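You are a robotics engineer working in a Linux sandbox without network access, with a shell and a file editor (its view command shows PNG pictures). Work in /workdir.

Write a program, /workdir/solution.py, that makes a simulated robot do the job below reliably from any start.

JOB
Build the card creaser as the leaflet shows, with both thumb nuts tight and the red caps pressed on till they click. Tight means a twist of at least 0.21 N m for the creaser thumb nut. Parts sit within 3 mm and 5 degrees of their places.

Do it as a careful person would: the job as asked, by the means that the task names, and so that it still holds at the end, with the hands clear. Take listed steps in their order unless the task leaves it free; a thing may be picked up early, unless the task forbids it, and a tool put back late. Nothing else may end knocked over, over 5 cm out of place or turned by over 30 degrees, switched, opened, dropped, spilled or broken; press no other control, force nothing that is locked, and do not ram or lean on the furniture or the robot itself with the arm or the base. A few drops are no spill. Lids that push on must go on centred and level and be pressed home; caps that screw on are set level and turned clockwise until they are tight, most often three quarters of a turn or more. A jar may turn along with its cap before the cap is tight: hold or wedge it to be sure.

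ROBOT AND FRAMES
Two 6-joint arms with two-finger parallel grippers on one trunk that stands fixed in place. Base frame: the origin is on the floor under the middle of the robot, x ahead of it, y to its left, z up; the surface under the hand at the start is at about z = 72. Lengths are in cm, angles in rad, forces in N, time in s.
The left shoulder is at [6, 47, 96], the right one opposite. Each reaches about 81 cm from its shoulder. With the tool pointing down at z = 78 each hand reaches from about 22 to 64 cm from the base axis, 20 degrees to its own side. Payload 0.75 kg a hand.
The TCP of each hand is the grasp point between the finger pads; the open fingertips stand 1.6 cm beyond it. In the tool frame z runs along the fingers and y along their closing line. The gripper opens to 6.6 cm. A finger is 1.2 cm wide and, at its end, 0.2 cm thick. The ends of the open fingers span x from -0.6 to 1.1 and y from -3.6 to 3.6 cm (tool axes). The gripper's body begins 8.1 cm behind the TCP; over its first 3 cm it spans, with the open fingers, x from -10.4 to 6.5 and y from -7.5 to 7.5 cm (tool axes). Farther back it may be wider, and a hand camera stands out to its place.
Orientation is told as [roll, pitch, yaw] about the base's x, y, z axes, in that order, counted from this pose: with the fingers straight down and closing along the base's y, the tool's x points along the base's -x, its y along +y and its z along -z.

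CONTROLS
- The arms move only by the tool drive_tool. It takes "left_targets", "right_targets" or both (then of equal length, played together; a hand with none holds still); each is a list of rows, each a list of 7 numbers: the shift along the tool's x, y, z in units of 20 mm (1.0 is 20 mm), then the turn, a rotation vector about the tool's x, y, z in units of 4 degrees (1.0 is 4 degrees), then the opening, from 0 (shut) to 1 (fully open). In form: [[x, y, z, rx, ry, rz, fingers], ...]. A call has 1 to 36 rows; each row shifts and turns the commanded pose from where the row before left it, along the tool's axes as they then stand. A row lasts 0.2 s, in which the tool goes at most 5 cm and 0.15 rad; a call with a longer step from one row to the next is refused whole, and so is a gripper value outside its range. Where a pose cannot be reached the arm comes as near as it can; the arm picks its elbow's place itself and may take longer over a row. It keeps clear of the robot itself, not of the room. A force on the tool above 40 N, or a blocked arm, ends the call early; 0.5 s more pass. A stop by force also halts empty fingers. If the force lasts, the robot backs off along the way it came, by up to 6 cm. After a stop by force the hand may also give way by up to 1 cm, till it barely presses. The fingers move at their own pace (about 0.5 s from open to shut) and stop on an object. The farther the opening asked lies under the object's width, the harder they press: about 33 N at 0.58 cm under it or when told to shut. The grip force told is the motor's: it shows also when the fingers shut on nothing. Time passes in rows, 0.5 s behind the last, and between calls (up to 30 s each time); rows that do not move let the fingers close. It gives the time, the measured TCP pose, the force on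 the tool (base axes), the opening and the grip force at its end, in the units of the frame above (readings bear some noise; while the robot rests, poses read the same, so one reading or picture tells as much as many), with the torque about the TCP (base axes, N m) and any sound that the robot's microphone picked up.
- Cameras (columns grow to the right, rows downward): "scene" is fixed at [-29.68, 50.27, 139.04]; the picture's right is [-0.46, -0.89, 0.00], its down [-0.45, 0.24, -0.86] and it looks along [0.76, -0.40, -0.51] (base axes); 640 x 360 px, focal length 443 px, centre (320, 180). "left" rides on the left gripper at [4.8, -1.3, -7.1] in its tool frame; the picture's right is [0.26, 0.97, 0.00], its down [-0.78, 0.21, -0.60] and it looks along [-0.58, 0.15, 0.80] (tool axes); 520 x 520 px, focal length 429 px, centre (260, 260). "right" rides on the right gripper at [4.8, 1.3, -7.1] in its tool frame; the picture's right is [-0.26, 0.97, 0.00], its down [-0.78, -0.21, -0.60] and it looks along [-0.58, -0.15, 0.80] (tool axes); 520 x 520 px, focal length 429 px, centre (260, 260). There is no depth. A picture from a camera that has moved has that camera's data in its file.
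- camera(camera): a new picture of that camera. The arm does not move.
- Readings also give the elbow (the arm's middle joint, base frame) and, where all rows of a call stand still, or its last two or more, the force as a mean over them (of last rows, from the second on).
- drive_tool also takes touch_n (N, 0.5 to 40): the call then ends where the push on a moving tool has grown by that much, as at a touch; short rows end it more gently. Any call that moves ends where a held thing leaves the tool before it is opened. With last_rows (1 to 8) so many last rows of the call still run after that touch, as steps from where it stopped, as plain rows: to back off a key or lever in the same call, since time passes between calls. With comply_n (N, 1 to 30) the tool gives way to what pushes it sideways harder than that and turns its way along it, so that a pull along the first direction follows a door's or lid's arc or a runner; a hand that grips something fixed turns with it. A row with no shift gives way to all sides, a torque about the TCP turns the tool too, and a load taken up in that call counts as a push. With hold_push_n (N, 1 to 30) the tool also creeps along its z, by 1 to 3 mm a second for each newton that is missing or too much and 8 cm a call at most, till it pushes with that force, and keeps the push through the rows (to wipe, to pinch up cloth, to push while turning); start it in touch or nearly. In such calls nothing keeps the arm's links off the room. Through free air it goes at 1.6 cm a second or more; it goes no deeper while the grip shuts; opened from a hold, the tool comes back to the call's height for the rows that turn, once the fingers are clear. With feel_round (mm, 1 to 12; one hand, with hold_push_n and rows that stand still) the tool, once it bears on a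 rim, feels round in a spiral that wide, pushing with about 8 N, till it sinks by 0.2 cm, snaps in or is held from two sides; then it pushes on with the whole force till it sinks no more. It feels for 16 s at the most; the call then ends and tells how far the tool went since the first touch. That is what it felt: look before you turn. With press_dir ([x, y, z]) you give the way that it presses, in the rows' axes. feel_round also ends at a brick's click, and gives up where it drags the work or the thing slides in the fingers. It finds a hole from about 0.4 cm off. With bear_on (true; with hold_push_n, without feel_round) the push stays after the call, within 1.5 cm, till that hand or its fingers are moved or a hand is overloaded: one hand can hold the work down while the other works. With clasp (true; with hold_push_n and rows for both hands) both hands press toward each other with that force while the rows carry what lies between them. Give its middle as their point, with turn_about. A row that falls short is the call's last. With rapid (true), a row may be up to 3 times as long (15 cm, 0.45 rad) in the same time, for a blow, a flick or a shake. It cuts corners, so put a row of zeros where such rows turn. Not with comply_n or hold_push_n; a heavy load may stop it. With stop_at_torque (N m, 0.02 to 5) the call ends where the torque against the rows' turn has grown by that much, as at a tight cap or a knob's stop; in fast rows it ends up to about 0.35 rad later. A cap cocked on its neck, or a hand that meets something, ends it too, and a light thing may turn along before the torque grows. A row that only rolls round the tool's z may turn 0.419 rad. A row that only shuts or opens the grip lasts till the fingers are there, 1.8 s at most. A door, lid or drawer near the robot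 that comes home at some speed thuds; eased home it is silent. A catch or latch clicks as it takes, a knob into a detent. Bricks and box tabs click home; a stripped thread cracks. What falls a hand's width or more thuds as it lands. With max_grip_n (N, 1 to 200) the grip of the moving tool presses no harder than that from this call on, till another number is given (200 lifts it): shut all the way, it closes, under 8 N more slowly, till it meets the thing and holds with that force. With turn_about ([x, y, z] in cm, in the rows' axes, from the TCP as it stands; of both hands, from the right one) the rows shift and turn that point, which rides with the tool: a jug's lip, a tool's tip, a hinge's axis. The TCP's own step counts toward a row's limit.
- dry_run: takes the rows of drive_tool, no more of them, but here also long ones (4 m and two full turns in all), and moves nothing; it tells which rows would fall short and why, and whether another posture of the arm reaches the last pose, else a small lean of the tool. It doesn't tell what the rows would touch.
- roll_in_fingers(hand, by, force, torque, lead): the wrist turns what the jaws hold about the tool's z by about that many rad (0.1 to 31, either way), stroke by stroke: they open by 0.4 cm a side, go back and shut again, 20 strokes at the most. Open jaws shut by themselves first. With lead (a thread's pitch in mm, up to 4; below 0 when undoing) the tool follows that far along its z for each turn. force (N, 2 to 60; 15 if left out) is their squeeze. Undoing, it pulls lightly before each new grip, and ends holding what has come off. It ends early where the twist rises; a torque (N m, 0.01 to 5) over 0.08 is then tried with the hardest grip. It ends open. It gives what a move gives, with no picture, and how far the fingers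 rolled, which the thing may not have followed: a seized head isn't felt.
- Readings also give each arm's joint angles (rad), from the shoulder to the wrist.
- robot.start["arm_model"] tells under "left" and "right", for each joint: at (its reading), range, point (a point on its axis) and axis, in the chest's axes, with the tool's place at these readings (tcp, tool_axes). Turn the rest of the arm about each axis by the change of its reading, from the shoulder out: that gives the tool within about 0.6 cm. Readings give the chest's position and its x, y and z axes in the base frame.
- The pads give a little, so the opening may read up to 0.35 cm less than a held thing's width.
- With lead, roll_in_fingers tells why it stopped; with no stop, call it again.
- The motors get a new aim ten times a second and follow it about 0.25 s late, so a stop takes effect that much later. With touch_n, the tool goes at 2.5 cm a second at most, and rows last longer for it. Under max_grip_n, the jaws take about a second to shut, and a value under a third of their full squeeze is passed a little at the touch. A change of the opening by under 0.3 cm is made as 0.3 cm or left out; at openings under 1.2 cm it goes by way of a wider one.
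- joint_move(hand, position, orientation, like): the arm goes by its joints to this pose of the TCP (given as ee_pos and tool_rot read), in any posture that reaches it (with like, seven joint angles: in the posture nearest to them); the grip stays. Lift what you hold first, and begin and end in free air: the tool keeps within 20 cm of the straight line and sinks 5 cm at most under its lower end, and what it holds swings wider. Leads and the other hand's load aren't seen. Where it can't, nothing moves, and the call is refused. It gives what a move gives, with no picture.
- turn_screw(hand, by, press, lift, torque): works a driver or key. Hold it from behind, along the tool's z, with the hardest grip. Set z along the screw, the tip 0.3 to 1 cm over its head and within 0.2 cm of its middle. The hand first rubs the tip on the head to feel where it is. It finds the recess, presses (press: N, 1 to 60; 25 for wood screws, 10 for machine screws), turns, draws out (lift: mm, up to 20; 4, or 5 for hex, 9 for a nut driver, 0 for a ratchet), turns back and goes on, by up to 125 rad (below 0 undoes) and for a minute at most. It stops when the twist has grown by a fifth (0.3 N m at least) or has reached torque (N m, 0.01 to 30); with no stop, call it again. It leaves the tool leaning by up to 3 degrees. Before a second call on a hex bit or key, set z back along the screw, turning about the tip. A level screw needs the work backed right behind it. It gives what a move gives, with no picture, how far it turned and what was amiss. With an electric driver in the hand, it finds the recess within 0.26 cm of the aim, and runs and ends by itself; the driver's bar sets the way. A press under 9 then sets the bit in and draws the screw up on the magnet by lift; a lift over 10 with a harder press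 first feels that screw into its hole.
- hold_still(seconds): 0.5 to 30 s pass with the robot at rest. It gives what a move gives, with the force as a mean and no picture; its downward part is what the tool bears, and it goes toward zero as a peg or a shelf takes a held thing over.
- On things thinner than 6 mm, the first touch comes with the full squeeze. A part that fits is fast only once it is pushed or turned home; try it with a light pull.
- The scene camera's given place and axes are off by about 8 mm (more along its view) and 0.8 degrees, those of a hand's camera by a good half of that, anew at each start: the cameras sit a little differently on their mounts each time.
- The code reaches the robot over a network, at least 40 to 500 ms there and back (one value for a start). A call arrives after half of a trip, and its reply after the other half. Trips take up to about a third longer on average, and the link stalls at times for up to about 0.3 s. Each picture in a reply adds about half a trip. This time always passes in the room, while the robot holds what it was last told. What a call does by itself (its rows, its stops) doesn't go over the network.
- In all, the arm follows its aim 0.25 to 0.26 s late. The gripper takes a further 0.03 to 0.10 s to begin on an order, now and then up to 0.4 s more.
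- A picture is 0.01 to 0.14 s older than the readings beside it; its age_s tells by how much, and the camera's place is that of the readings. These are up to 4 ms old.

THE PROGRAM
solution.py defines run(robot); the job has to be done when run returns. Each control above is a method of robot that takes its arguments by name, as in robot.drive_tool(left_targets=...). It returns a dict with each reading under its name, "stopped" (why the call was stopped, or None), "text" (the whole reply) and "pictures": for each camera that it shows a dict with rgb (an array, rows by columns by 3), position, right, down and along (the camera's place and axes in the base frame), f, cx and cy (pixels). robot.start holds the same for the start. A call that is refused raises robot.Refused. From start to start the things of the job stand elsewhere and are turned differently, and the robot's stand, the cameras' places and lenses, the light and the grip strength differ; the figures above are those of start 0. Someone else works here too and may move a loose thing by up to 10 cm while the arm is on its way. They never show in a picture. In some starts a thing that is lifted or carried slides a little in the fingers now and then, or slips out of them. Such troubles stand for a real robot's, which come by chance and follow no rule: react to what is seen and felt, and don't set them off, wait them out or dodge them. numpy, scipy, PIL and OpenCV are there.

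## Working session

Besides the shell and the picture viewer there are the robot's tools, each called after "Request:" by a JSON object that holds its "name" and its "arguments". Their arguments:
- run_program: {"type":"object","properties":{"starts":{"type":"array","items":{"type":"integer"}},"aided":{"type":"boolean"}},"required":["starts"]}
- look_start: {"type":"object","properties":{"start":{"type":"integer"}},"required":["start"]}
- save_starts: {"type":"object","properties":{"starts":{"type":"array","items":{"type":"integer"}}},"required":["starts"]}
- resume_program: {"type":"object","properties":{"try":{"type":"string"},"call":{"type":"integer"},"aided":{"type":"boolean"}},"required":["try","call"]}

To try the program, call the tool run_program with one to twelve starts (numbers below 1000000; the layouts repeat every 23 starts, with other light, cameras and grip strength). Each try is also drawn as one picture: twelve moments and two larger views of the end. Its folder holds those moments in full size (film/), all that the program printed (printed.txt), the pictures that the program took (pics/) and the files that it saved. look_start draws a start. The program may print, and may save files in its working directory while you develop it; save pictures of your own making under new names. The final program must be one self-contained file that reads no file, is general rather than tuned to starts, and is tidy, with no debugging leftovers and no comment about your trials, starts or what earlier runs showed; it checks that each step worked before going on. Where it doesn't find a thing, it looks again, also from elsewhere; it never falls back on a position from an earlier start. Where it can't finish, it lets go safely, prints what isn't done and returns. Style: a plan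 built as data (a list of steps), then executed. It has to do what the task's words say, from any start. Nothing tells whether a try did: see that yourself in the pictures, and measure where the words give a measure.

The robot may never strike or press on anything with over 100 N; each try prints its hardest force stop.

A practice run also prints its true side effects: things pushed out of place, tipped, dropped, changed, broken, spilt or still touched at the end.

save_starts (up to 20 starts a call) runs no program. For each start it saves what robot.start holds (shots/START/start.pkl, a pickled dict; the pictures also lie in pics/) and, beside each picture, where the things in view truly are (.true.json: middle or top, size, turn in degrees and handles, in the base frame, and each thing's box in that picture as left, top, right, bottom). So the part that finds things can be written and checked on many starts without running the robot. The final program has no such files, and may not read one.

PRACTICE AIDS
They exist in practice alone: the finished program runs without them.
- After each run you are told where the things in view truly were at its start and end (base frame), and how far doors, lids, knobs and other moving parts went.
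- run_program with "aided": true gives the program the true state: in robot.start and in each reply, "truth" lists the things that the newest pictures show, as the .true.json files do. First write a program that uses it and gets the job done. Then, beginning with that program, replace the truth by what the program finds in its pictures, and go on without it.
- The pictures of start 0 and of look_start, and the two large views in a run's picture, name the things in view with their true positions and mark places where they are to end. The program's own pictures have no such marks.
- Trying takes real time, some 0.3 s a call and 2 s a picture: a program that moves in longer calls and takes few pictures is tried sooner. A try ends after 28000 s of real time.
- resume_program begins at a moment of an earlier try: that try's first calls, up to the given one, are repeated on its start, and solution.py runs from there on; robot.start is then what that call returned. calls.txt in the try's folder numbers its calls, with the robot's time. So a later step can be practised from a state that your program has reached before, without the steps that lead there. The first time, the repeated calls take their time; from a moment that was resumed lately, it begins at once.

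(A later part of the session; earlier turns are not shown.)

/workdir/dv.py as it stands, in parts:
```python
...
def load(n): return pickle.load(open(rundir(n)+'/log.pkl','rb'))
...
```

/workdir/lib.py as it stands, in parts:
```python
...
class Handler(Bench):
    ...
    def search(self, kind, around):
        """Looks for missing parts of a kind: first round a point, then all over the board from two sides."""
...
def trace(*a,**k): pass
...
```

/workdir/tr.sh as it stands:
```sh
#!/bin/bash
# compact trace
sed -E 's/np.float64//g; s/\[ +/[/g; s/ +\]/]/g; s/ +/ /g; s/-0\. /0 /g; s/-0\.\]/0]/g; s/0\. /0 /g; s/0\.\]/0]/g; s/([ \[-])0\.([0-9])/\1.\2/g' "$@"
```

View /workdir/v/a.png

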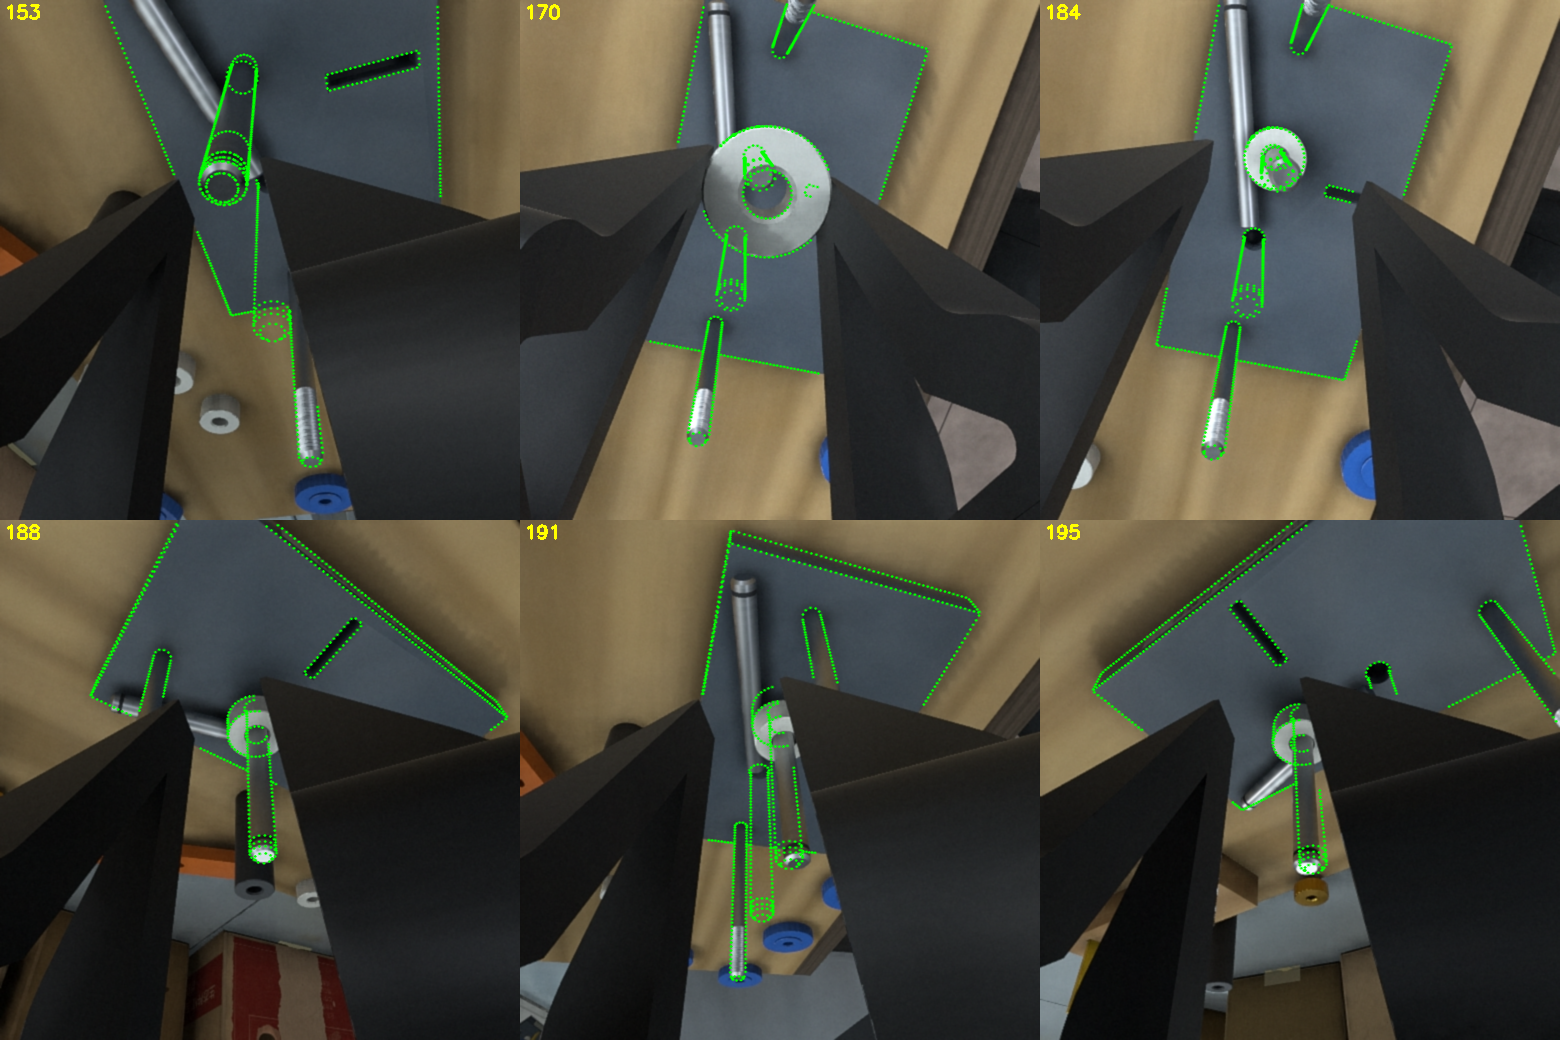

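```bash
cd /workdir && export OMP_NUM_THREADS=1 && ./tr.sh runs/037_start56/trace.txt | awk '$1>=81 && $1<=153' | cut -c1-120; python3 tv.py 037_start56 106 120 124 127 133 136
```

```text
81 155s == ease bridge 3.41 4.00 8.27
81 155s shove bridge 3.27 2.41
81 155s == left axle .07 right 9.72 1
85 182s examine axle .83 [.13 -.21 -.04 -.01 -.03 0]
88 186s examine axle .83 [-.08 -.03 .02 .01 .02 0]
90 191s at pick [.02 .03 .08 0 -.01 0] [-1.3 -.8 1.7]
91 192s gripped .86 32.50 [.01 .03 .08 0 -.01 0]
94 198s held .86 .74 124 [.64 .04 3.15 .02 -.06 -.01]
97 203s held .86 .70 197 [-.02 -.18 3.53 .08 -.32 0]
97 203s seat .16 1.35 .00 .00 12.76
100 212s held .86 .81 175 [-.65 -.29 3.38 -.01 0 0]
100 212s seat .18 1.35 .00 .00 12.30
103 216s held .86 .81 183 [-.1 -.03 -.09 .01 -.02 0]
103 216s creaser .84 147 [-.02 -.06 -.03 0 0 0]
106 221s creaser .91 127 [-.06 -.02 -.04 0 0 0]
110 230s creaser .83 138 [-.02 .01 -.02 0 0 0]
114 242s push 0 [0 -.06 .39 0] [-.04 -.11 -.86 -.02 .01 0] [-5.4 -6. -1.4]
115 244s lowered [.11 .11 .09 0 0 0] [6.3 5.9 -.9] 0
120 251s creaser .95 208 [-.01 0 -.04 0 0 0]
120 251s check .77 123 1.00 [.08 -.01 -.05 .01 .02 0]
120 251s tip 1 .43 75 [0 0]
120 251s == right axle .01 right .28 1
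123 259s examine axle .74 [.21 -.09 0 .01 -.04 0]
126 263s examine axle .76 [-.09 -.09 .03 -.01 .04 0]
128 268s at pick [.02 -.01 -.01 0 0 0] [1.2 .8 2.2]
129 270s gripped .88 33.40 [.02 -.01 -.01 0 0 -.01]
132 275s held .88 .73 172 [.01 -.04 .02 -.01 .01 0]
132 275s seat .01 1.35 .00 .00 .47
135 282s held .88 .60 171 [.01 0 -.01 0 0 0]
135 282s creaser .73 194 [.06 .03 -.03 0 0 0]
142 304s push 0 [.02 0 .43 0] [.11 .06 -.05 0 .01 0] [-5.3 -5.8 4.]
144 313s push 1 [-.02 -.02 .38 .01] [.04 -.03 -.31 0 .02 0] [-2.9 -2.3 .9]
146 322s push 2 [-.02 -.01 .41 0] [.05 -.01 -.48 -.01 .02 0] [-4.6 -5.6 .2]
147 324s lowered [-.01 .08 .13 0 0 0] [4. 4.9 -.7] 0
153 333s creaser .68 350 [.06 .02 0 0 0 0]
153 333s check .75 204 1.00 [-.02 -.03 .1 -.01 0 0]
153 333s tip -1 .58 194 [.01 .05]
153 333s == ring of layer 1 2.78 left 20.30 1
```

View /workdir/v/a.png

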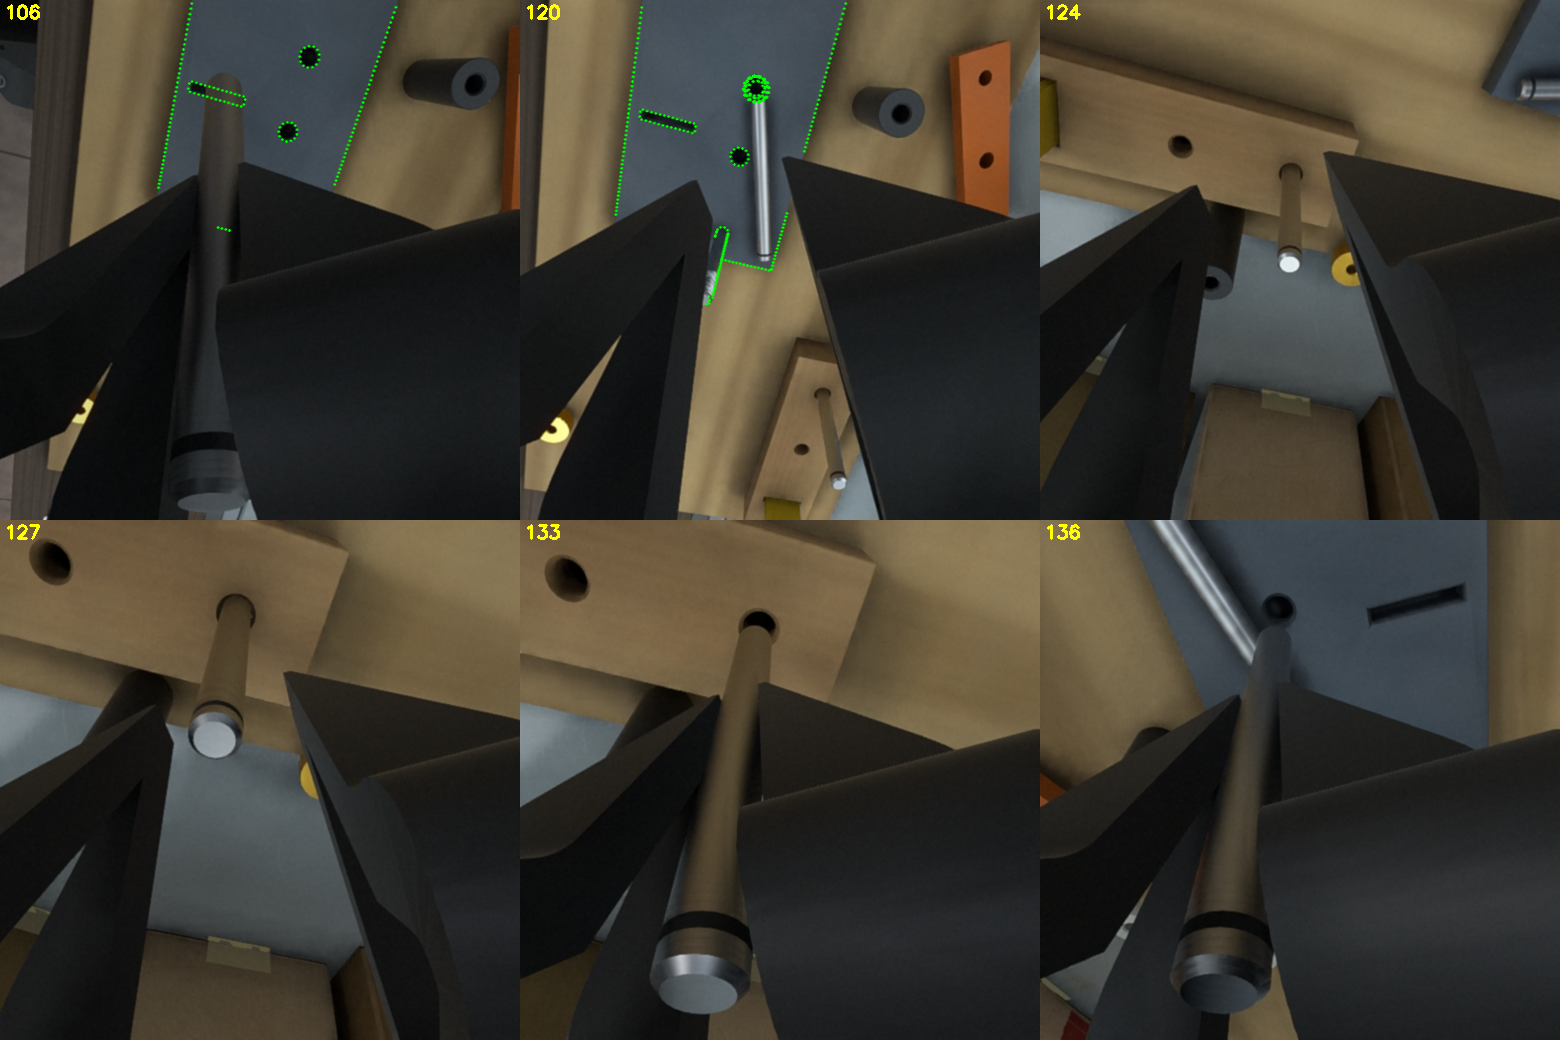

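```bash
cd /workdir && for s in 48 52 53 54 57; do echo "--- $s"; ./tr.sh runs/037_start$s/trace.txt | awk '/== feed guide/{p=1} p' | grep -E "==|push|lowered|check|held|seat|setback" | cut -c1-110 | head -24; done
```

```text
--- 48
1238 2936s == feed guide .10 right 10.45 1
1252 2958s held .38 .90 249 [.09 -.03 -.28 -.01 .02 0]
1252 2958s seat .24 1.32 .00 .00 10.53
1255 2971s held .38 .85 253 [.03 .01 -.03 0 -.01 0]
1260 2984s push 0 [.04 -.03 .39 0] [.16 .04 -.29 .01 .01 -.01] [-3.2 -3.1 6.5]
1262 2992s push 1 [-.02 .01 .44 0] [.13 -.07 -.45 0 .01 -.01] [-1.8 -1.5 .8]
1263 2994s lowered [-.04 -.01 .17 0 0 0] [2.2 1.2 2.] 0
1267 2999s check .95 176 .45 [.03 0 -.14 0 0 0]
--- 52
1176 2709s == feed guide .12 right 10.04 1
1189 2731s held .39 .88 256 [.07 -.11 -.27 -.02 .03 0]
1189 2731s seat .14 1.32 .00 .00 11.92
1192 2743s held .39 .81 259 [.09 .01 -.07 .01 -.02 -.01]
1195 2751s push 0 [.03 .03 .22 0] [.03 -.05 -.81 0 0 0] [-1.1 -1.4 2.2]
1196 2752s lowered [.06 0 .02 0 0 0] [.1 -.2 1.1] 0
1200 2757s check .91 181 .56 [.02 .01 -.05 0 0 0]
--- 53
1065 2826s == feed guide .11 right 10.21 1
1077 2850s held .38 .55 190 [-.32 .04 .15 .04 -.08 .01]
1077 2850s seat .04 1.32 .00 .00 3.79
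1081 2865s held .38 .87 183 [.29 0 1.94 .06 -.17 -.01]
1081 2865s seat .18 1.32 .00 .00 8.60
1085 2881s held .38 .80 220 [.04 .06 -.05 0 0 -.03]
1092 2901s push 0 [-.24 .08 .39 0] [-.09 .17 .04 0 -.02 .01] [-7. 3.8 1.7]
1099 2923s push 1 [.35 -.33 .19 -.01] [.53 -.19 -.36 .01 .02 0] [-6.5 -4.6 2.2]
1100 2925s lowered [.43 -.08 .86 .01 -.01 -.01] [-1.2 4.4 12.2] .35
1101 2927s lowered [.23 0 .63 0 0 0] [-3.8 -1.9 12.7] .57
1102 2929s lowered [-.27 .04 -.04 0 0 0] [-3.4 .4 11.7] .35
1108 2939s check .24 162 .01 [-.13 -.07 -.01 -.02 .03 .02]
1111 2948s check .21 77 .00 [-.01 0 -.05 0 .01 -.01]
1114 2955s check .11 44 .04 [.01 -.07 0 -.01 0 .01]
1117 2964s check .24 117 .00 [.12 .15 .08 0 .01 .02]
1117 2964s setback the guide hasn't come to its place
1129 2990s == feed guide inf None None 0
--- 54
1738 4454s == feed guide 2.85 right 9.94 25
1741 4465s setback the guide isn't where it was
1753 4490s == feed guide 3.58 right 10.60 25
1768 4524s held .40 .89 239 [.12 -.12 -.2 -.01 .03 0]
1768 4524s seat 2.83 .00 0 .00 11.26
1771 4536s held .40 .81 220 [-.02 -.07 1.79 .02 -.09 -.03]
1771 4536s seat 2.93 .00 0 .00 6.20
1774 4540s held .40 .81 224 [.06 .02 -.12 0 -.01 0]
1779 4554s == feed guide .74 left 30.00 1
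1783 4568s setback the guide isn't where it was
--- 57
1196 2823s == feed guide .10 right 9.97 1
1209 2846s held .40 .89 157 [.2 -.1 1.48 .01 .02 -.04]
1212 2849s held .40 .82 200 [-.01 0 -.03 0 -.01 0]
1212 2849s seat .05 1.32 .00 .00 7.66
1215 2861s held .40 .86 213 [.21 .11 -.57 .02 -.03 .01]
1215 2861s seat .24 1.32 .00 .00 6.19
1219 2877s held .40 .86 209 [-.01 .01 -.27 -.01 .01 .01]
1224 2890s push 0 [.04 -.03 .27 0] [-.01 -.13 -.57 0 0 0] [-2.2 -1.5 1.7]
1225 2891s lowered [.03 .22 .28 0 0 0] [-3.4 -4.9 3.6] 0
1230 2898s check .23 145 .11 [-.03 -.17 .08 -.03 .02 -.02]
1234 2908s check .31 68 .00 [-.06 .13 .01 -.02 -.02 .03]
1237 2914s check .30 62 .00 [-.06 -.01 .06 -.01 .01 -.01]
1240 2923s check .14 81 .00 [.11 .04 .12 .02 0 0]
1240 2923s setback the guide hasn't come to its place
1252 2943s == feed guide 6.09 right 9.67 25
1265 2970s held .40 .96 116 [.01 -.07 .04 -.02 .01 .01]
1265 2970s seat 5.96 .00 0 .00 10.17
1268 2976s held .40 .88 116 [0 0 -.01 0 0 0]
1272 2984s == feed guide 3.92 left 40.01 25
1288 3023s held .40 .86 205 [.08 -.21 -.38 0 -.03 0]
1288 3023s seat 3.21 .00 0 .00 49.86
1292 3037s held .40 .90 205 [.05 -.01 -.02 0 -.01 0]
1297 3047s == feed guide .10 right 10.00 1
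1310 3076s held .40 .90 211 [.28 -.15 1.05 .02 -.03 -.03]
```

```bash
cd /workdir && export OMP_NUM_THREADS=1 && python3 tv.py 037_start57 1209 1212 1219 1230 1310 1313; cp v/a.png v/b.png; python3 tv.py 037_start53 1077 1081 1085 1108 1111 1114;  ./tr.sh runs/037_start57/trace.txt | tail -12
```

```text
1307 3071s gripped .40 24.20 [.11 0 .06 .02 0 -.01]
1310 3076s held .40 .90 211 [.28 -.15 1.05 .02 -.03 -.03]
1313 3080s held .40 .90 214 [-.01 .01 -.18 0 .01 0]
1313 3080s seat .07 1.32 .00 .00 8.23
1316 3087s held .40 .88 212 [.03 .03 -.33 0 .01 0]
1316 3087s creaser .69 610 [.06 -.1 .04 0 0 0]
1321 3100s push 0 [-.04 .02 .22 0] [.1 .01 -.6 0 -.01 -.01] [.8 .4 2.2]
1322 3101s lowered [.11 -.02 .26 0 0 0] [-.4 -.6 6.9] 0
1328 3109s creaser .68 621 [.06 -.08 .02 0 0 0]
1328 3109s check .24 164 .37 [-.08 .24 -.18 .01 -.03 0]
1331 3114s creaser .75 454 [.11 -.08 -.01 0 0 0]
1331 3114s check .66 73 .50 [-.1 .13 -.01 .02 .02 0]
```

View /workdir/v/b.png

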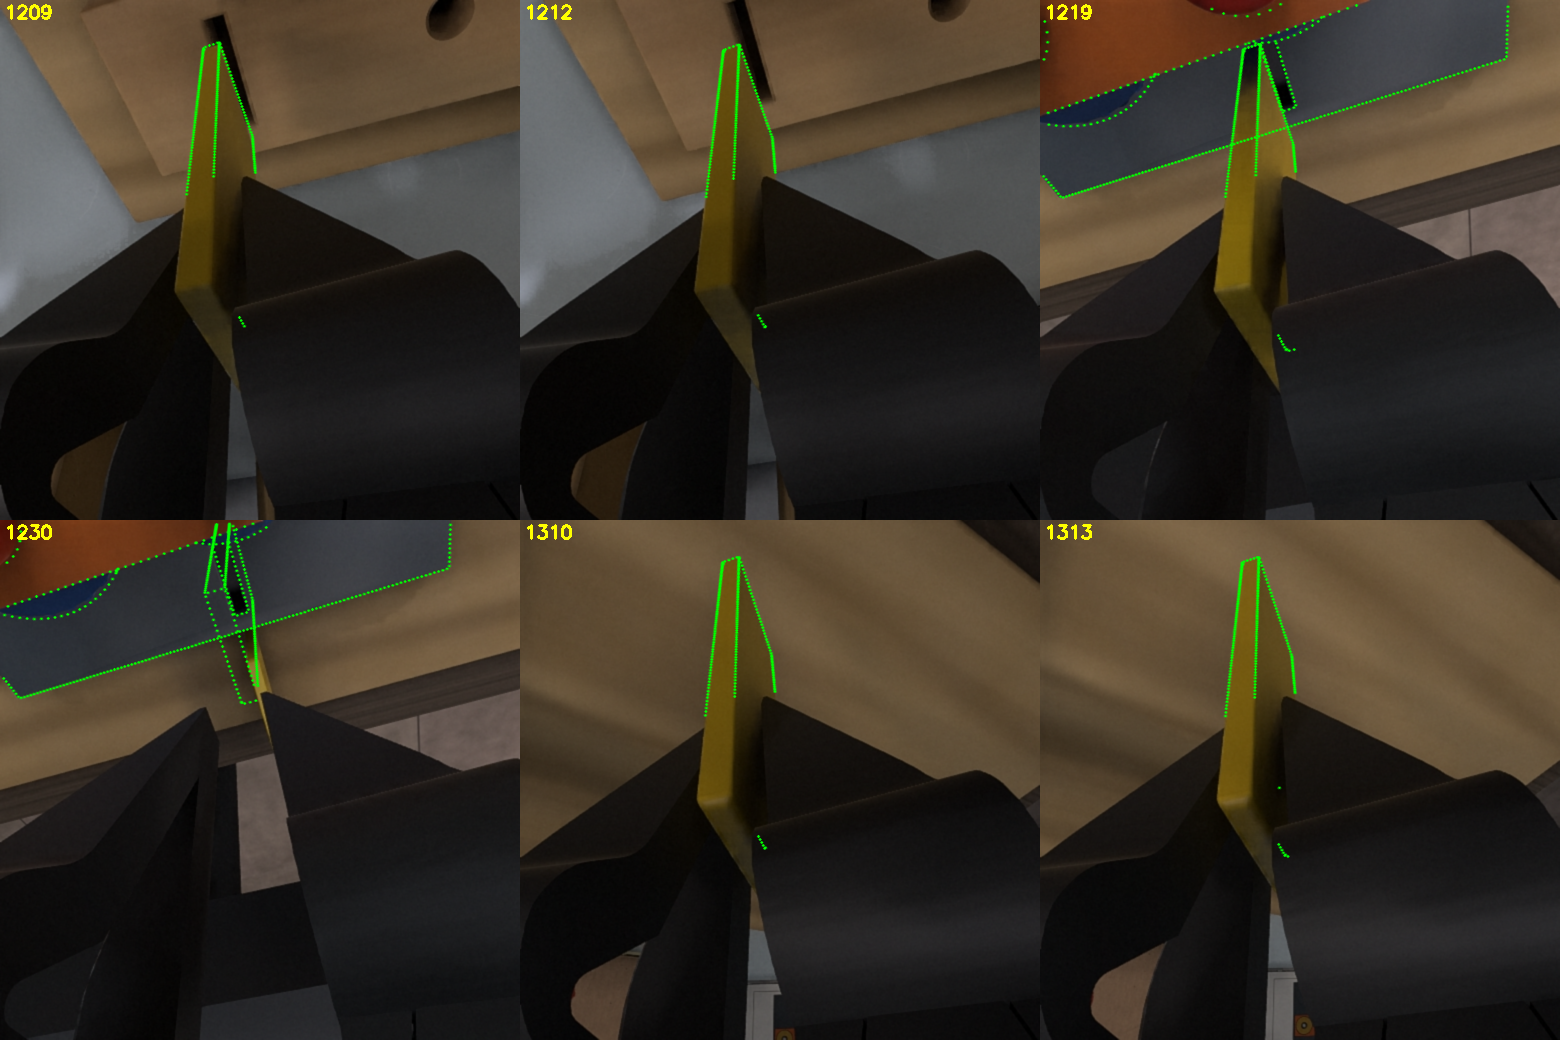

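```bash
cd /workdir && export OMP_NUM_THREADS=1 && for s in 48 50 52 54 55 53; do echo "--- $s"; ./tr.sh runs/037_start$s/trace.txt | awk '/== left nut/{p=1} /== left cap/{p=0} p' | grep -E "==|stroke|turned|placed|setback|! |locate|check" | sed -E 's/; the commanded pose.*//; s/drive_tool stopped in //' | cut -c1-84 | head -${N:-0}; done;  ./tr.sh runs/037_start52/trace.txt | awk '/== left nut/{p=1} /== left cap/{p=0} p' | grep -E "==|stroke|turned|placed|setback|! |locate|check|twist" | sed -E 's/; the commanded pose.*//; s/drive_tool stopped in //' | cut -c1-100
```

```text
--- 48
--- 50
--- 52
--- 54
--- 55
--- 53
683 1451s == left nut .11 right 10.26 1
726 1541s check .74 136 .71 [.07 -.04 .67 -.01 0 0]
726 1541s stroke right .33 60 .00
731 1555s placed .66 257 [-.02 7.62 9.62]
736 1579s turned .00 2.86 [.02 -.05 .23 0 0 .01]
741 1595s placed .71 266 [-.02 7.62 9.52]
747 1620s turned .08 2.89 [.02 -.08 .11 0 0 0]
752 1636s placed .67 276 [-.02 7.64 9.41]
757 1658s turned .03 2.91 [.03 -.13 -.01 0 0 0]
762 1674s placed .67 267 [-.03 7.64 9.3]
770 1703s turned .07 2.86 [.04 -.21 .12 0 0 0]
775 1719s placed .65 275 [.01 7.66 9.23]
781 1744s turned .05 2.83 [.03 .02 .16 0 0 .01]
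786 1760s placed .67 263 [0 7.65 9.12]
790 1779s turned .00 2.86 [.04 -.12 .13 0 0 .01]
795 1794s placed .68 273 [.02 7.66 9.01]
800 1816s turned .02 2.89 [.03 -.14 .05 0 0 .01]
805 1832s placed .70 268 [.04 7.68 8.92]
811 1850s ! row 17 (right hand): the torque grew by the amount asked
811 1850s turned -.29 2.86 [.28 .26 0 0 0 2.37]
815 1860s placed .69 276 [.03 7.68 8.87]
818 1864s twist 43.36 -2516.24 [.02 -.16 .04] [-2.5 -2.7 -2.7]
819 1865s twist 34.35 -2462.24 [.05 .04 .01] [1.5 1.3 -.4]
820 1866s twist 51.35 -2434.24 [-.06 .1 .17] [3. 1.5 -.2]
821 1867s twist 59.35 -2397.24 [-.23 .02 .19] [5.4 5.6 -.8]
822 1868s twist 69.34 -2362.24 [-.25 .13 .32] [5.8 5.7 .5]
823 1869s twist 76.34 -2324.24 [-.14 .01 .33] [4.7 4.3 -.5]
824 1871s twist 70.34 -2273.24 [-.06 .01 .33] [7. 6.6 .4]
825 1872s twist 59.33 -2217.24 [.05 -.09 .21] [-6. -6.3 -4.3]
826 1873s twist 62.33 -2175.24 [-.17 .03 .23] [6.1 4.2 .4]
827 1874s twist 62.33 -2130.24 [.04 -.07 .21] [-2.4 -3. -.9]
828 1875s twist 55.32 -2078.24 [.1 -.11 .19] [-.3 -.6 -1.4]
829 1876s twist 46.32 -2024.24 [.06 -.13 .13] [-6.6 -7.6 -3.9]
830 1878s twist 47.32 -1980.24 [.04 -.14 .1] [-5.9 -6.9 -3.2]
834 1883s check .71 137 .92 [.06 .05 -.02 -.01 -.01 0]
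834 1883s == right nut .24 right 8.84 1
864 1944s check .74 138 .59 [.11 -.03 .69 0 -.01 0]
864 1944s stroke right .33 59 .00
869 1958s placed .65 268 [-.07 -7.42 9.7]
876 1983s turned .08 2.83 [.03 -.09 -.04 0 0 .01]
881 1999s placed .68 269 [-.05 -7.42 9.62]
886 2022s turned .07 2.91 [.03 -.05 .12 0 0 .01]
891 2038s placed .67 269 [-.05 -7.41 9.49]
895 2059s turned .10 2.86 [.02 -.12 .07 -.01 0 0]
900 2074s placed .70 271 [-.08 -7.4 9.41]
905 2095s turned .00 2.89 [.05 -.08 .1 0 0 .01]
910 2110s placed .65 271 [-.06 -7.41 9.29]
917 2136s turned .05 2.89 [.07 -.12 .02 0 .01 0]
922 2152s placed .64 272 [-.02 -7.4 9.2]
927 2176s turned .08 2.83 [-.02 -.09 .04 0 .01 0]
932 2191s placed .74 268 [-.07 -7.43 9.12]
938 2214s turned .03 2.91 [.05 -.08 -.01 0 .01 0]
943 2230s placed .73 268 [-.05 -7.42 9.01]
946 2243s ! row 17 (right hand): the torque grew by the amount asked
946 2243s turned -.21 2.86 [.33 .17 .22 -.01 0 2.21]
950 2253s placed .66 280 [-.05 -7.39 8.97]
956 2262s twist 39.61 -2481.24 [.03 .09 .15] [-.4 -1.6 2.8]
957 2263s twist 44.61 -2441.24 [-.13 .07 .15] [0 -.5 3.]
958 2264s twist 40.61 -2392.24 [-.13 .09 .11] [1.9 1.5 5.6]
959 2266s twist 32.61 -2339.24 [.03 -.16 .07] [-2.9 -3.2 2.]
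963 2269s placed .67 263 [-.05 -7.4 8.98]
969 2284s ! row 22 (right hand): the held thing left the tool
969 2284s turned .01 .00 [.68 -2. .02 -.03 -.05 -2.84]
973 2291s placed .67 271 [.53 -7.28 8.96]
976 2295s twist 26.03 -2493.24 [-.15 .15 .17] [-1. -1.4 3.3]
977 2296s twist 31.03 -2453.24 [.03 -.19 .21] [-4.5 -4.1 -.5]
978 2297s twist 20.03 -2397.24 [-.12 -.11 .13] [-1.4 -1.1 1.6]
979 2298s twist 25.03 -2357.24 [-.06 -.09 .15] [-3.7 -3.2 .8]
983 2302s placed .72 279 [.57 -7.26 8.99]
988 2314s ! row 9 (right hand): the torque grew by the amount asked
988 2314s turned -.10 2.86 [.36 .7 .41 -.01 -.01 3.1]
992 2322s placed .69 267 [.59 -7.27 8.98]
996 2327s twist 37.44 -2491.24 [-.11 .15 .2] [4.7 3. .5]
997 2328s twist 40.44 -2449.24 [-.06 .11 .19] [4.8 2.4 .1]
998 2330s twist 30.43 -2394.24 [-.03 -.11 .14] [.3 .4 -.5]
999 2331s twist 26.43 -2345.24 [-.08 .11 .18] [4.6 2.7 .3]
1000 2332s twist 20.43 -2294.24 [.01 -.13 .08] [-1.6 -.7 -3.6]
1004 2336s placed .66 253 [.59 -7.3 8.97]
1008 2348s ! row 6 (right hand): the held thing left the tool
1008 2348s turned .01 .00 [.75 -1.79 -.08 -.03 -.05 -3.14]
1012 2356s placed .71 150 [.52 -7.67 8.9]
1018 2368s twist 8.56 -2476.24 [-.09 .14 -.06] [2.4 -3. -.2]
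1019 2369s twist 12.56 -2435.24 [-.1 .09 .01] [2.8 -3.2 .2]
1020 2370s twist 21.56 -2399.24 [-.08 .12 .11] [3.5 -2.8 -.1]
1021 2371s twist 15.56 -2348.24 [0 .02 .08] [5.2 -2.6 -1.7]
1022 2372s twist 25.55 -2313.24 [.12 -.2 .19] [.6 -5.3 -3.5]
1023 2373s twist 30.55 -2273.24 [-.09 -.07 .24] [4.1 -4.1 -1.2]
1024 2375s ! row 3 (right hand): the held thing left the tool
1024 2375s setback the right arm was stopped on its way
1027 2383s locate .69 226 [-.32 -.33 -.03 0 0 -.03]
1029 2385s check .84 64 .51 [.05 .02 -.02 0 -.01 0]
1029 2385s stroke right .33 59 .00
1034 2398s placed .69 204 [.02 -7.48 8.95]
1042 2434s turned .06 .00 [.6 .79 1.43 .03 -.03 0]
1047 2450s placed .17 186 [.17 -7.31 9.01]
1048 2453s setback the nut is lost from sight
1052 2463s locate .19 464 [-.15 -1.01 0 0 0 .06]
1052 2463s locate .22 462 [-2.09 -.62 .01 0 0 -.09]
1052 2463s locate .69 465 [-1.6 -1.42 -.01 0 -.01 -.22]
1054 2465s check .80 68 .81 [.05 -.04 -.01 0 -.01 0]
1054 2465s stroke right .33 59 .00
1059 2478s placed .72 275 [-.02 -7.5 8.96]
1066 2502s ! row 16 (right hand): the held thing left the tool
1066 2502s turned .01 .00 [.99 -2.28 .22 -.02 .01 .51]
1071 2517s placed .71 263 [-.01 -7.36 8.97]
1074 2521s twist 3.98 -2451.24 [-.11 .01 .06] [3.3 2.1 .1]
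1075 2522s twist 15.98 -2418.24 [-.12 .05 .09] [3.4 2.8 1.4]
1076 2523s twist 29.98 -2387.24 [-.08 .09 .17] [4.6 2.1 -1.]
1077 2524s twist 39.97 -2352.24 [.03 .12 .28] [4.7 2.3 -.9]
1078 2526s twist 45.97 -2313.24 [-.01 .1 .36] [4.6 1.7 -1.6]
1079 2527s twist 47.97 -2270.24 [.15 -.17 .33] [3.3 .4 -5.3]
1080 2528s twist 32.97 -2210.24 [.17 -.17 .32] [2.3 .3 -1.9]
1081 2529s twist 34.97 -2167.24 [.13 -.2 .3] [3.7 1.1 -3.8]
1085 2534s check .74 135 .93 [.05 -.05 -.04 .01 -.01 0]
```

```bash
cd /workdir && export OMP_NUM_THREADS=1 && cat > t49.py <<'E'
from tv import *
run=sys.argv[1];L,N=load(run)
for i,t,k in N:
    if t=='placed':
        tr=L[i][2].get('truth')
        if len(sys.argv)>2: print(tr);break
        print(i,[(x['name'][-9:],np.round(x.get('middle',x.get('top')),2).tolist(),x.get('turn')) for x in tr if 'nut' in x['name']])
E
python3 t49.py 037_start52 1 | cut -c1-1200
```

```text
[{'name': 'steel axle', 'centre': [45.5, -15.2, 78.9], 'size': [1.0, 1.0, 10.5], 'yaw': -33.0, 'tilt': 0, 'foot_top_z': [73.7, 84.2]}, {'name': 'steel axle', 'centre': [45.5, -10.8, 78.9], 'size': [1.0, 1.0, 10.5], 'yaw': -11.0, 'tilt': 0, 'foot_top_z': [73.7, 84.2]}, {'name': 'creasing wheel', 'centre': [45.5, -15.2, 79.9], 'size': [5.2, 5.2, 1.4], 'yaw': -49.0, 'tilt': 0, 'foot_top_z': [79.2, 80.6]}, {'name': 'spacer ring', 'centre': [45.5, -10.8, 79.9], 'size': [2.8, 2.8, 1.4], 'yaw': -10.0, 'tilt': 0, 'foot_top_z': [79.2, 80.6]}, {'name': 'creasing wheel', 'centre': [45.5, -10.8, 75.7], 'size': [5.2, 5.2, 1.4], 'yaw': 82.0, 'tilt': 0, 'foot_top_z': [75.0, 76.4]}, {'name': 'spacer ring', 'centre': [45.5, -15.2, 75.7], 'size': [2.8, 2.8, 1.4], 'yaw': 66.0, 'tilt': 0, 'foot_top_z': [75.0, 76.4]}, {'name': 'creasing wheel', 'centre': [45.5, -15.2, 77.1], 'size': [5.2, 5.2, 1.4], 'yaw':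 162.0, 'tilt': 0, 'foot_top_z': [76.4, 77.8]}, {'name': 'spacer ring', 'centre': [45.5, -10.8, 77.1], 'size': [2.8, 2.8, 1.4], 'yaw': -77.0, 'tilt': 0, 'foot_top_z': [76.4, 77.8]}, {'name': 'creasing wheel', 'centre': [45.5, -10.8, 78.5], 'size': [5.2, 5.2, 1.4], 'yaw': 110.0, 'tilt': 0, 'foot_top_z'
```

```bash
cd /workdir && export OMP_NUM_THREADS=1 && cat > t49.py <<'E'
from tv import *
run=sys.argv[1];L,N=load(run)
for i,t,k in N:
    if t in('placed','locate','check'):
        tr=L[i][2].get('truth')
        n=[(x['centre'],x['yaw'],x['tilt']) for x in tr if 'nut' in x['name'] and x['centre'][2]>80]
        if n: print(i,t,len(tr),n)
E
python3 t49.py 037_start52 | cut -c1-200; cat runs/037_start52/printed.txt | tail -5 | cut -c1-300; grep -l -i "nut" runs/037_start52/*.txt; ls runs/037_start52/film | head -20
```

```text
The creaser is built.
runs/037_start52/trace.txt
00_0s.png
01_58s.png
02_142s.png
03_237s.png
04_366s.png
05_704s.png
06_872s.png
07_1204s.png
08_1483s.png
09_1836s.png
10_2516s.png
11_2762s.png
```

```bash
cd /workdir && export OMP_NUM_THREADS=1 && cat > t50.py <<'E'
import re,glob,numpy as np
for f in sorted(glob.glob(sys.argv[1] if 0 else '/workdir/runs/037_*/trace.txt')):
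    tot=None
    for l in open(f):
        if re.search('== (left|right) nut',l): tot=0;done=False;zs=[];name=l.split()[3]
        if tot is None or done: continue
        w=l.split()
        if w[2]=='stroke': n=int(w[5]);lean=w[6];hand=w[3]
        if w[2]=='placed': zs.append(float(l.split()[-1].strip('[]') or l.split()[-2].strip('[]')))
        if w[2]=='!': stop=l
        if w[2]=='turned':
            v=[float(x) for x in l[l.index('[')+1:l.index(']')].split()];rem=v[5]%(2*np.pi) if abs(v[5])>0.1 else 0
            tot+=np.radians(5)*(n-1)-rem
            if rem or float(w[3])>0.21: print(f[-12:-10],name,hand,n,lean,'total',round(tot,1),'tw',w[3],'gap',w[4],zs[0],zs[-1],stop[stop.index('hand)')+6:][:22] if rem else '');done=True
E
python3 t50.py; ./tr.sh runs/037_start55/trace.txt | awk '$1>=690 && $1<=860' | grep -vE "examine|at pick|gripped|creaser" | cut -c1-100; ./tr.sh runs/037_start53/trace.txt | awk '$1>=585 && $1<=632' | grep -vE "examine|at pick|gripped|creaser" | cut -c1-100
```

```text
48 left right 59 0.00 total 42.6 tw -0.15 gap 2.87 9.64 8.95  the torque grew by th
48 right right 60 0.00 total 45.6 tw 0.04 gap 0.00 9.73 9.02  the held thing left t
50 left left 60 0.00 total 38.0 tw -0.07 gap 2.86 9.67 8.96  the torque grew by th
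50 right right 59 0.00 total 44.1 tw -0.08 gap 2.84 9.71 8.9  the torque grew by th
52 left right 60 0.00 total 38.8 tw -0.29 gap 2.86 9.62 8.92  the torque grew by th
52 right right 59 0.00 total 38.3 tw -0.21 gap 2.86 9.7 9.01  the torque grew by th
53 left left 60 0.00 total 42.5 tw -0.01 gap 2.84 9.68 8.97  the torque grew by th
53 right right 60 0.00 total 38.2 tw -0.23 gap 2.84 9.68 9.0  the torque grew by th
54 left left 17 12.00 total 5.6 tw -0.02 gap 2.81 9.63 9.52  the torque grew by th
54 right right 35 12.00 total 38.5 tw -0.05 gap 2.81 9.61 8.9  the torque grew by th
55 left right 59 0.00 total 37.4 tw -0.18 gap 2.82 9.73 8.98  the torque grew by th
692 1511s put [0 .17 .24 0 0 0] [-.3 -.3 4.5]
697 1520s tip 1 .42 79 [-.02 .04]
697 1520s tip -1 .63 82 [.04 .07]
697 1520s == bridge .63 right .00 1
709 1540s held 3.33 .85 413 [.1 0 0 -.01 -.01 .01]
709 1540s seat .26 2.74 .00 .00 .71
712 1546s held 3.33 .85 412 [-.01 0 .02 0 0 0]
724 1572s push 0 [-.02 .06 .26 0] [0 .03 -.01 -.01 .01 0] [-6.9 -8.7 11.2]
727 1582s push 1 [-.02 .04 .22 0] [.05 .16 .03 0 .01 0] [-3.2 -3.6 4.5]
731 1593s push 2 [-.03 .06 .41 0] [.15 .13 .03 0 .01 0] [-2.9 -2.6 9.7]
734 1598s held 3.33 .85 412 [0 0 -.01 0 0 0]
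736 1605s push 3 [0 -.03 .32 .01] [-.01 .26 .03 .01 .01 .01] [-3.7 -3.7 2.5]
739 1615s push 4 [.04 -.03 .26 0] [.18 .04 .06 .01 0 0] [-1. -1.5 1.7]
746 1634s push 5 [-.04 0 .15 0] [-.02 .09 .02 .01 0 -.01] [-5.8 -5.5 6.4]
748 1643s push 6 [.04 .03 .16 0] [-.06 0 .04 0 .01 0] [-2.1 -1.9 7.1]
751 1648s held 3.33 .86 412 [0 0 -.01 0 -.01 0]
757 1664s push 7 [-.03 .15 .22 0] [.13 .19 .03 0 0 0] [-5. -6. 6.6]
761 1676s push 8 [-.05 .04 .46 0] [.06 .25 .03 0 0 0] [-1.4 -2.1 7.3]
765 1686s push 9 [-.06 -.01 .15 0] [.02 -.12 -.6 -.02 0 0] [-3.8 -5.1 .8]
766 1688s lowered [.17 -.28 1.46 -.01 0 -.01] [5.4 6.6 -.4] 0
767 1691s lowered [.2 -.26 1.41 0 0 -.01] [-.2 -1.4 14.6] .40
768 1693s lowered [.13 -.1 .31 0 0 -.01] [1.2 -1.1 1.8] 0
769 1694s lowered [.14 -.06 .1 0 0 -.01] [1.2 -1.3 2.5] 0
775 1703s check .95 306 .86 [.06 -.02 .14 0 -.01 .01]
775 1703s == left nut .15 right 10.08 1
781 1718s rethink .95 [.01 .05 .01 .02 -.01 0]
790 1738s held 2.88 .70 160 [.02 .02 -.07 0 0 0]
790 1738s seat .04 1.00 .00 .00 11.11
793 1746s held 2.88 .71 159 [0 -.01 .01 0 0 0]
810 1786s push 0 [-.04 .05 .26 0] [0 -.13 -.6 0 .02 0] [-3. -4. .2]
811 1788s lowered [.06 -.03 .2 -.01 0 0] [-.8 -2.8 3.3] .05
815 1793s check .71 107 .84 [.05 .03 .63 .03 -.01 0]
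815 1793s stroke right 1.18 35 12.00
819 1804s placed .69 294 [-.01 7.5 9.74]
826 1827s turned .02 2.85 [.71 -.36 .99 0 -.01 0]
827 1829s ! drive_tool None ['thud']
831 1839s placed .06 336 [.18 7.05 10.22]
832 1843s setback the nut is lost from sight
835 1850s locate .71 428 [-.12 -.02 .01 0 0 .01]
837 1851s check .13 57 .05 [-.03 .04 -.01 -.01 0 0]
840 1855s check .10 86 .04 [-.02 -.05 -.12 .01 -.01 0]
843 1862s check .12 93 .05 [.16 .11 .81 -.01 .01 0]
846 1870s check .15 74 .02 [-.26 .28 -.45 -.03 -.01 0]
846 1870s setback the nut hasn't come to its place
849 1876s locate .70 432 [0 -.03 0 0 0 0]
858 1891s search nut [((0.68), array([45.57, -2.19, 73.55]))]
858 1891s == left nut .25 right 7.56 1
585 1430s held 3.34 .90 390 [-.04 .05 -.05 0 0 0]
588 1435s held 3.34 .92 391 [0 0 0 0 0 0]
588 1435s seat .61 2.74 .00 .00 30.07
591 1442s held 3.34 .91 390 [.01 0 -.01 .01 0 0]
602 1470s push 0 [-.15 .22 .13 0] [-.03 -.06 -.49 -.01 -.01 0] [-3.2 3.7 0]
603 1472s lowered [-.01 -.05 2.05 0 0 0] [-6.3 6.6 .4] .25
604 1474s lowered [0 .03 1.17 0 0 0] [-3.2 2.2 .7] 0
605 1476s lowered [.01 -.04 .87 0 0 0] [-3.1 3.2 3.4] .15
606 1477s lowered [.01 -.06 .24 0 0 0] [-1.6 2.5 7.1] 0
610 1484s check .97 190 .72 [.04 -.1 .01 0 0 0]
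610 1484s == left nut .34 right 19.82 1
617 1505s rethink .90 [.01 -.05 .06 .03 0 -1.57]
629 1532s held 2.88 .76 144 [.02 -.1 .04 -.01 0 0]
629 1532s seat .14 1.00 .00 .00 21.06
630 1536s ! drive_tool stopped in row 6 (right hand): the held thing left the tool; the commanded po
630 1536s setback the nut isn't in the fingersTraceback (most recent call last):
  File "/workdir/t50.py", line 8, in <module>
    if w[2]=='stroke': n=int(w[5]);lean=w[6];hand=w[3]
       ~^^^
IndexError: list index out of range
```

```bash
cd /workdir && export OMP_NUM_THREADS=1 && python3 tv.py 037_start52 815 815:3 950 950:3 992 1071; python3 - <<'E'
from tv import *
L,N=load('037_start52')
for i in list(range(815,820))+list(range(950,960))+list(range(992,1001))+list(range(1071,1080)):
    n,k,r=L[i]
    if 'right_ee_pos' in r: print(i,n[:5],np.array(r['right_ee_pos']),r['right_finger_gap'],r['right_finger_force'],np.array(r['right_torque']),np.array(r['right_joint angles'])[[4,5,6]])
E
```

```text
816 drive [45.6  -5.42 84.67] 3.95 0.0 [-0.09 -0.03 -0.01] [-0.052  1.452 -2.555]
817 drive [45.63 -5.53 84.66] 2.91 21.5 [-0.02 -0.12  0.03] [-0.052  1.454 -2.552]
818 drive [45.59 -5.53 84.67] 2.89 22.1 [ 0.02 -0.16  0.04] [-0.052  1.457 -2.517]
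819 drive [45.59 -5.53 84.66] 2.86 22.3 [0.05 0.04 0.01] [-0.052  1.457 -2.463]
951 drive [ 45.5  -20.58  84.75] 4.06 0.0 [ 0.03  0.03 -0.01] [-0.058  1.121 -2.499]
952 drive [ 45.38 -20.46  84.79] 4.06 0.0 [ 0.04 -0.17  0.03] [-0.049  1.124 -2.512]
953 drive [ 45.58 -20.33  84.94] 4.06 0.0 [-0.07  0.16 -0.02] [-0.049  1.112 -2.505]
954 drive [ 45.49 -20.51  84.89] 4.06 0.1 [ 0.05 -0.02 -0.01] [-0.054  1.117 -2.51 ]
955 drive [ 45.5  -20.54  84.89] 2.91 22.2 [ 0.21 -0.1   0.01] [-0.056  1.119 -2.51 ]
956 drive [ 45.49 -20.53  84.88] 2.91 21.9 [0.03 0.09 0.15] [-0.058  1.119 -2.482]
957 drive [ 45.5  -20.52  84.88] 2.91 22.4 [-0.13  0.07  0.15] [-0.058  1.119 -2.442]
958 drive [ 45.52 -20.52  84.87] 2.89 22.3 [-0.13  0.09  0.11] [-0.058  1.117 -2.393]
959 drive [ 45.46 -20.5   84.87] 2.86 22.1 [ 0.03 -0.16  0.07] [-0.052  1.121 -2.34 ]
993 drive [ 45.99 -20.38  84.63] 4.06 0.1 [-0.09  0.08  0.04] [-0.045  1.134 -2.517]
994 drive [ 46.14 -20.29  84.93] 4.06 0.1 [-0.07  0.12  0.  ] [-0.045  1.129 -2.512]
995 drive [ 46.16 -20.42  84.94] 2.91 22.0 [-0.02 -0.11  0.02] [-0.047  1.131 -2.512]
996 drive [ 46.18 -20.42  84.94] 2.91 21.8 [-0.11  0.15  0.2 ] [-0.047  1.129 -2.492]
997 drive [ 46.2  -20.41  84.94] 2.91 22.3 [-0.06  0.11  0.19] [-0.049  1.127 -2.45 ]
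998 drive [ 46.2  -20.41  84.95] 2.91 22.2 [-0.03 -0.11  0.14] [-0.049  1.127 -2.395]
999 drive [ 46.19 -20.4   84.96] 2.91 22.1 [-0.08  0.11  0.18] [-0.051  1.127 -2.346]
1000 drive [ 46.12 -20.38  84.98] 2.89 21.9 [ 0.01 -0.13  0.08] [-0.051  1.131 -2.295]
1072 drive [ 41.78 -21.96  84.74] 4.0 0.0 [-0.04  0.01  0.01] [-0.047  1.026 -2.492]
1073 drive [ 41.8  -22.02  84.73] 2.89 22.1 [-0.23  0.13 -0.01] [-0.047  1.026 -2.491]
1074 drive [ 41.79 -22.02  84.74] 2.86 22.7 [-0.11  0.01  0.06] [-0.047  1.026 -2.452]
1075 drive [ 41.78 -22.01  84.74] 2.86 21.9 [-0.12  0.05  0.09] [-0.047  1.026 -2.419]
1076 drive [ 41.77 -22.01  84.75] 2.83 22.4 [-0.08  0.09  0.17] [-0.047  1.026 -2.388]
1077 drive [ 41.8  -22.    84.76] 2.83 22.0 [0.03 0.12 0.28] [-0.049  1.025 -2.353]
1078 drive [ 41.84 -22.    84.76] 2.83 22.5 [-0.01  0.1   0.36] [-0.051  1.023 -2.314]
1079 drive [ 41.84 -22.01  84.78] 2.86 22.0 [ 0.15 -0.17  0.33] [-0.052  1.025 -2.271]
```

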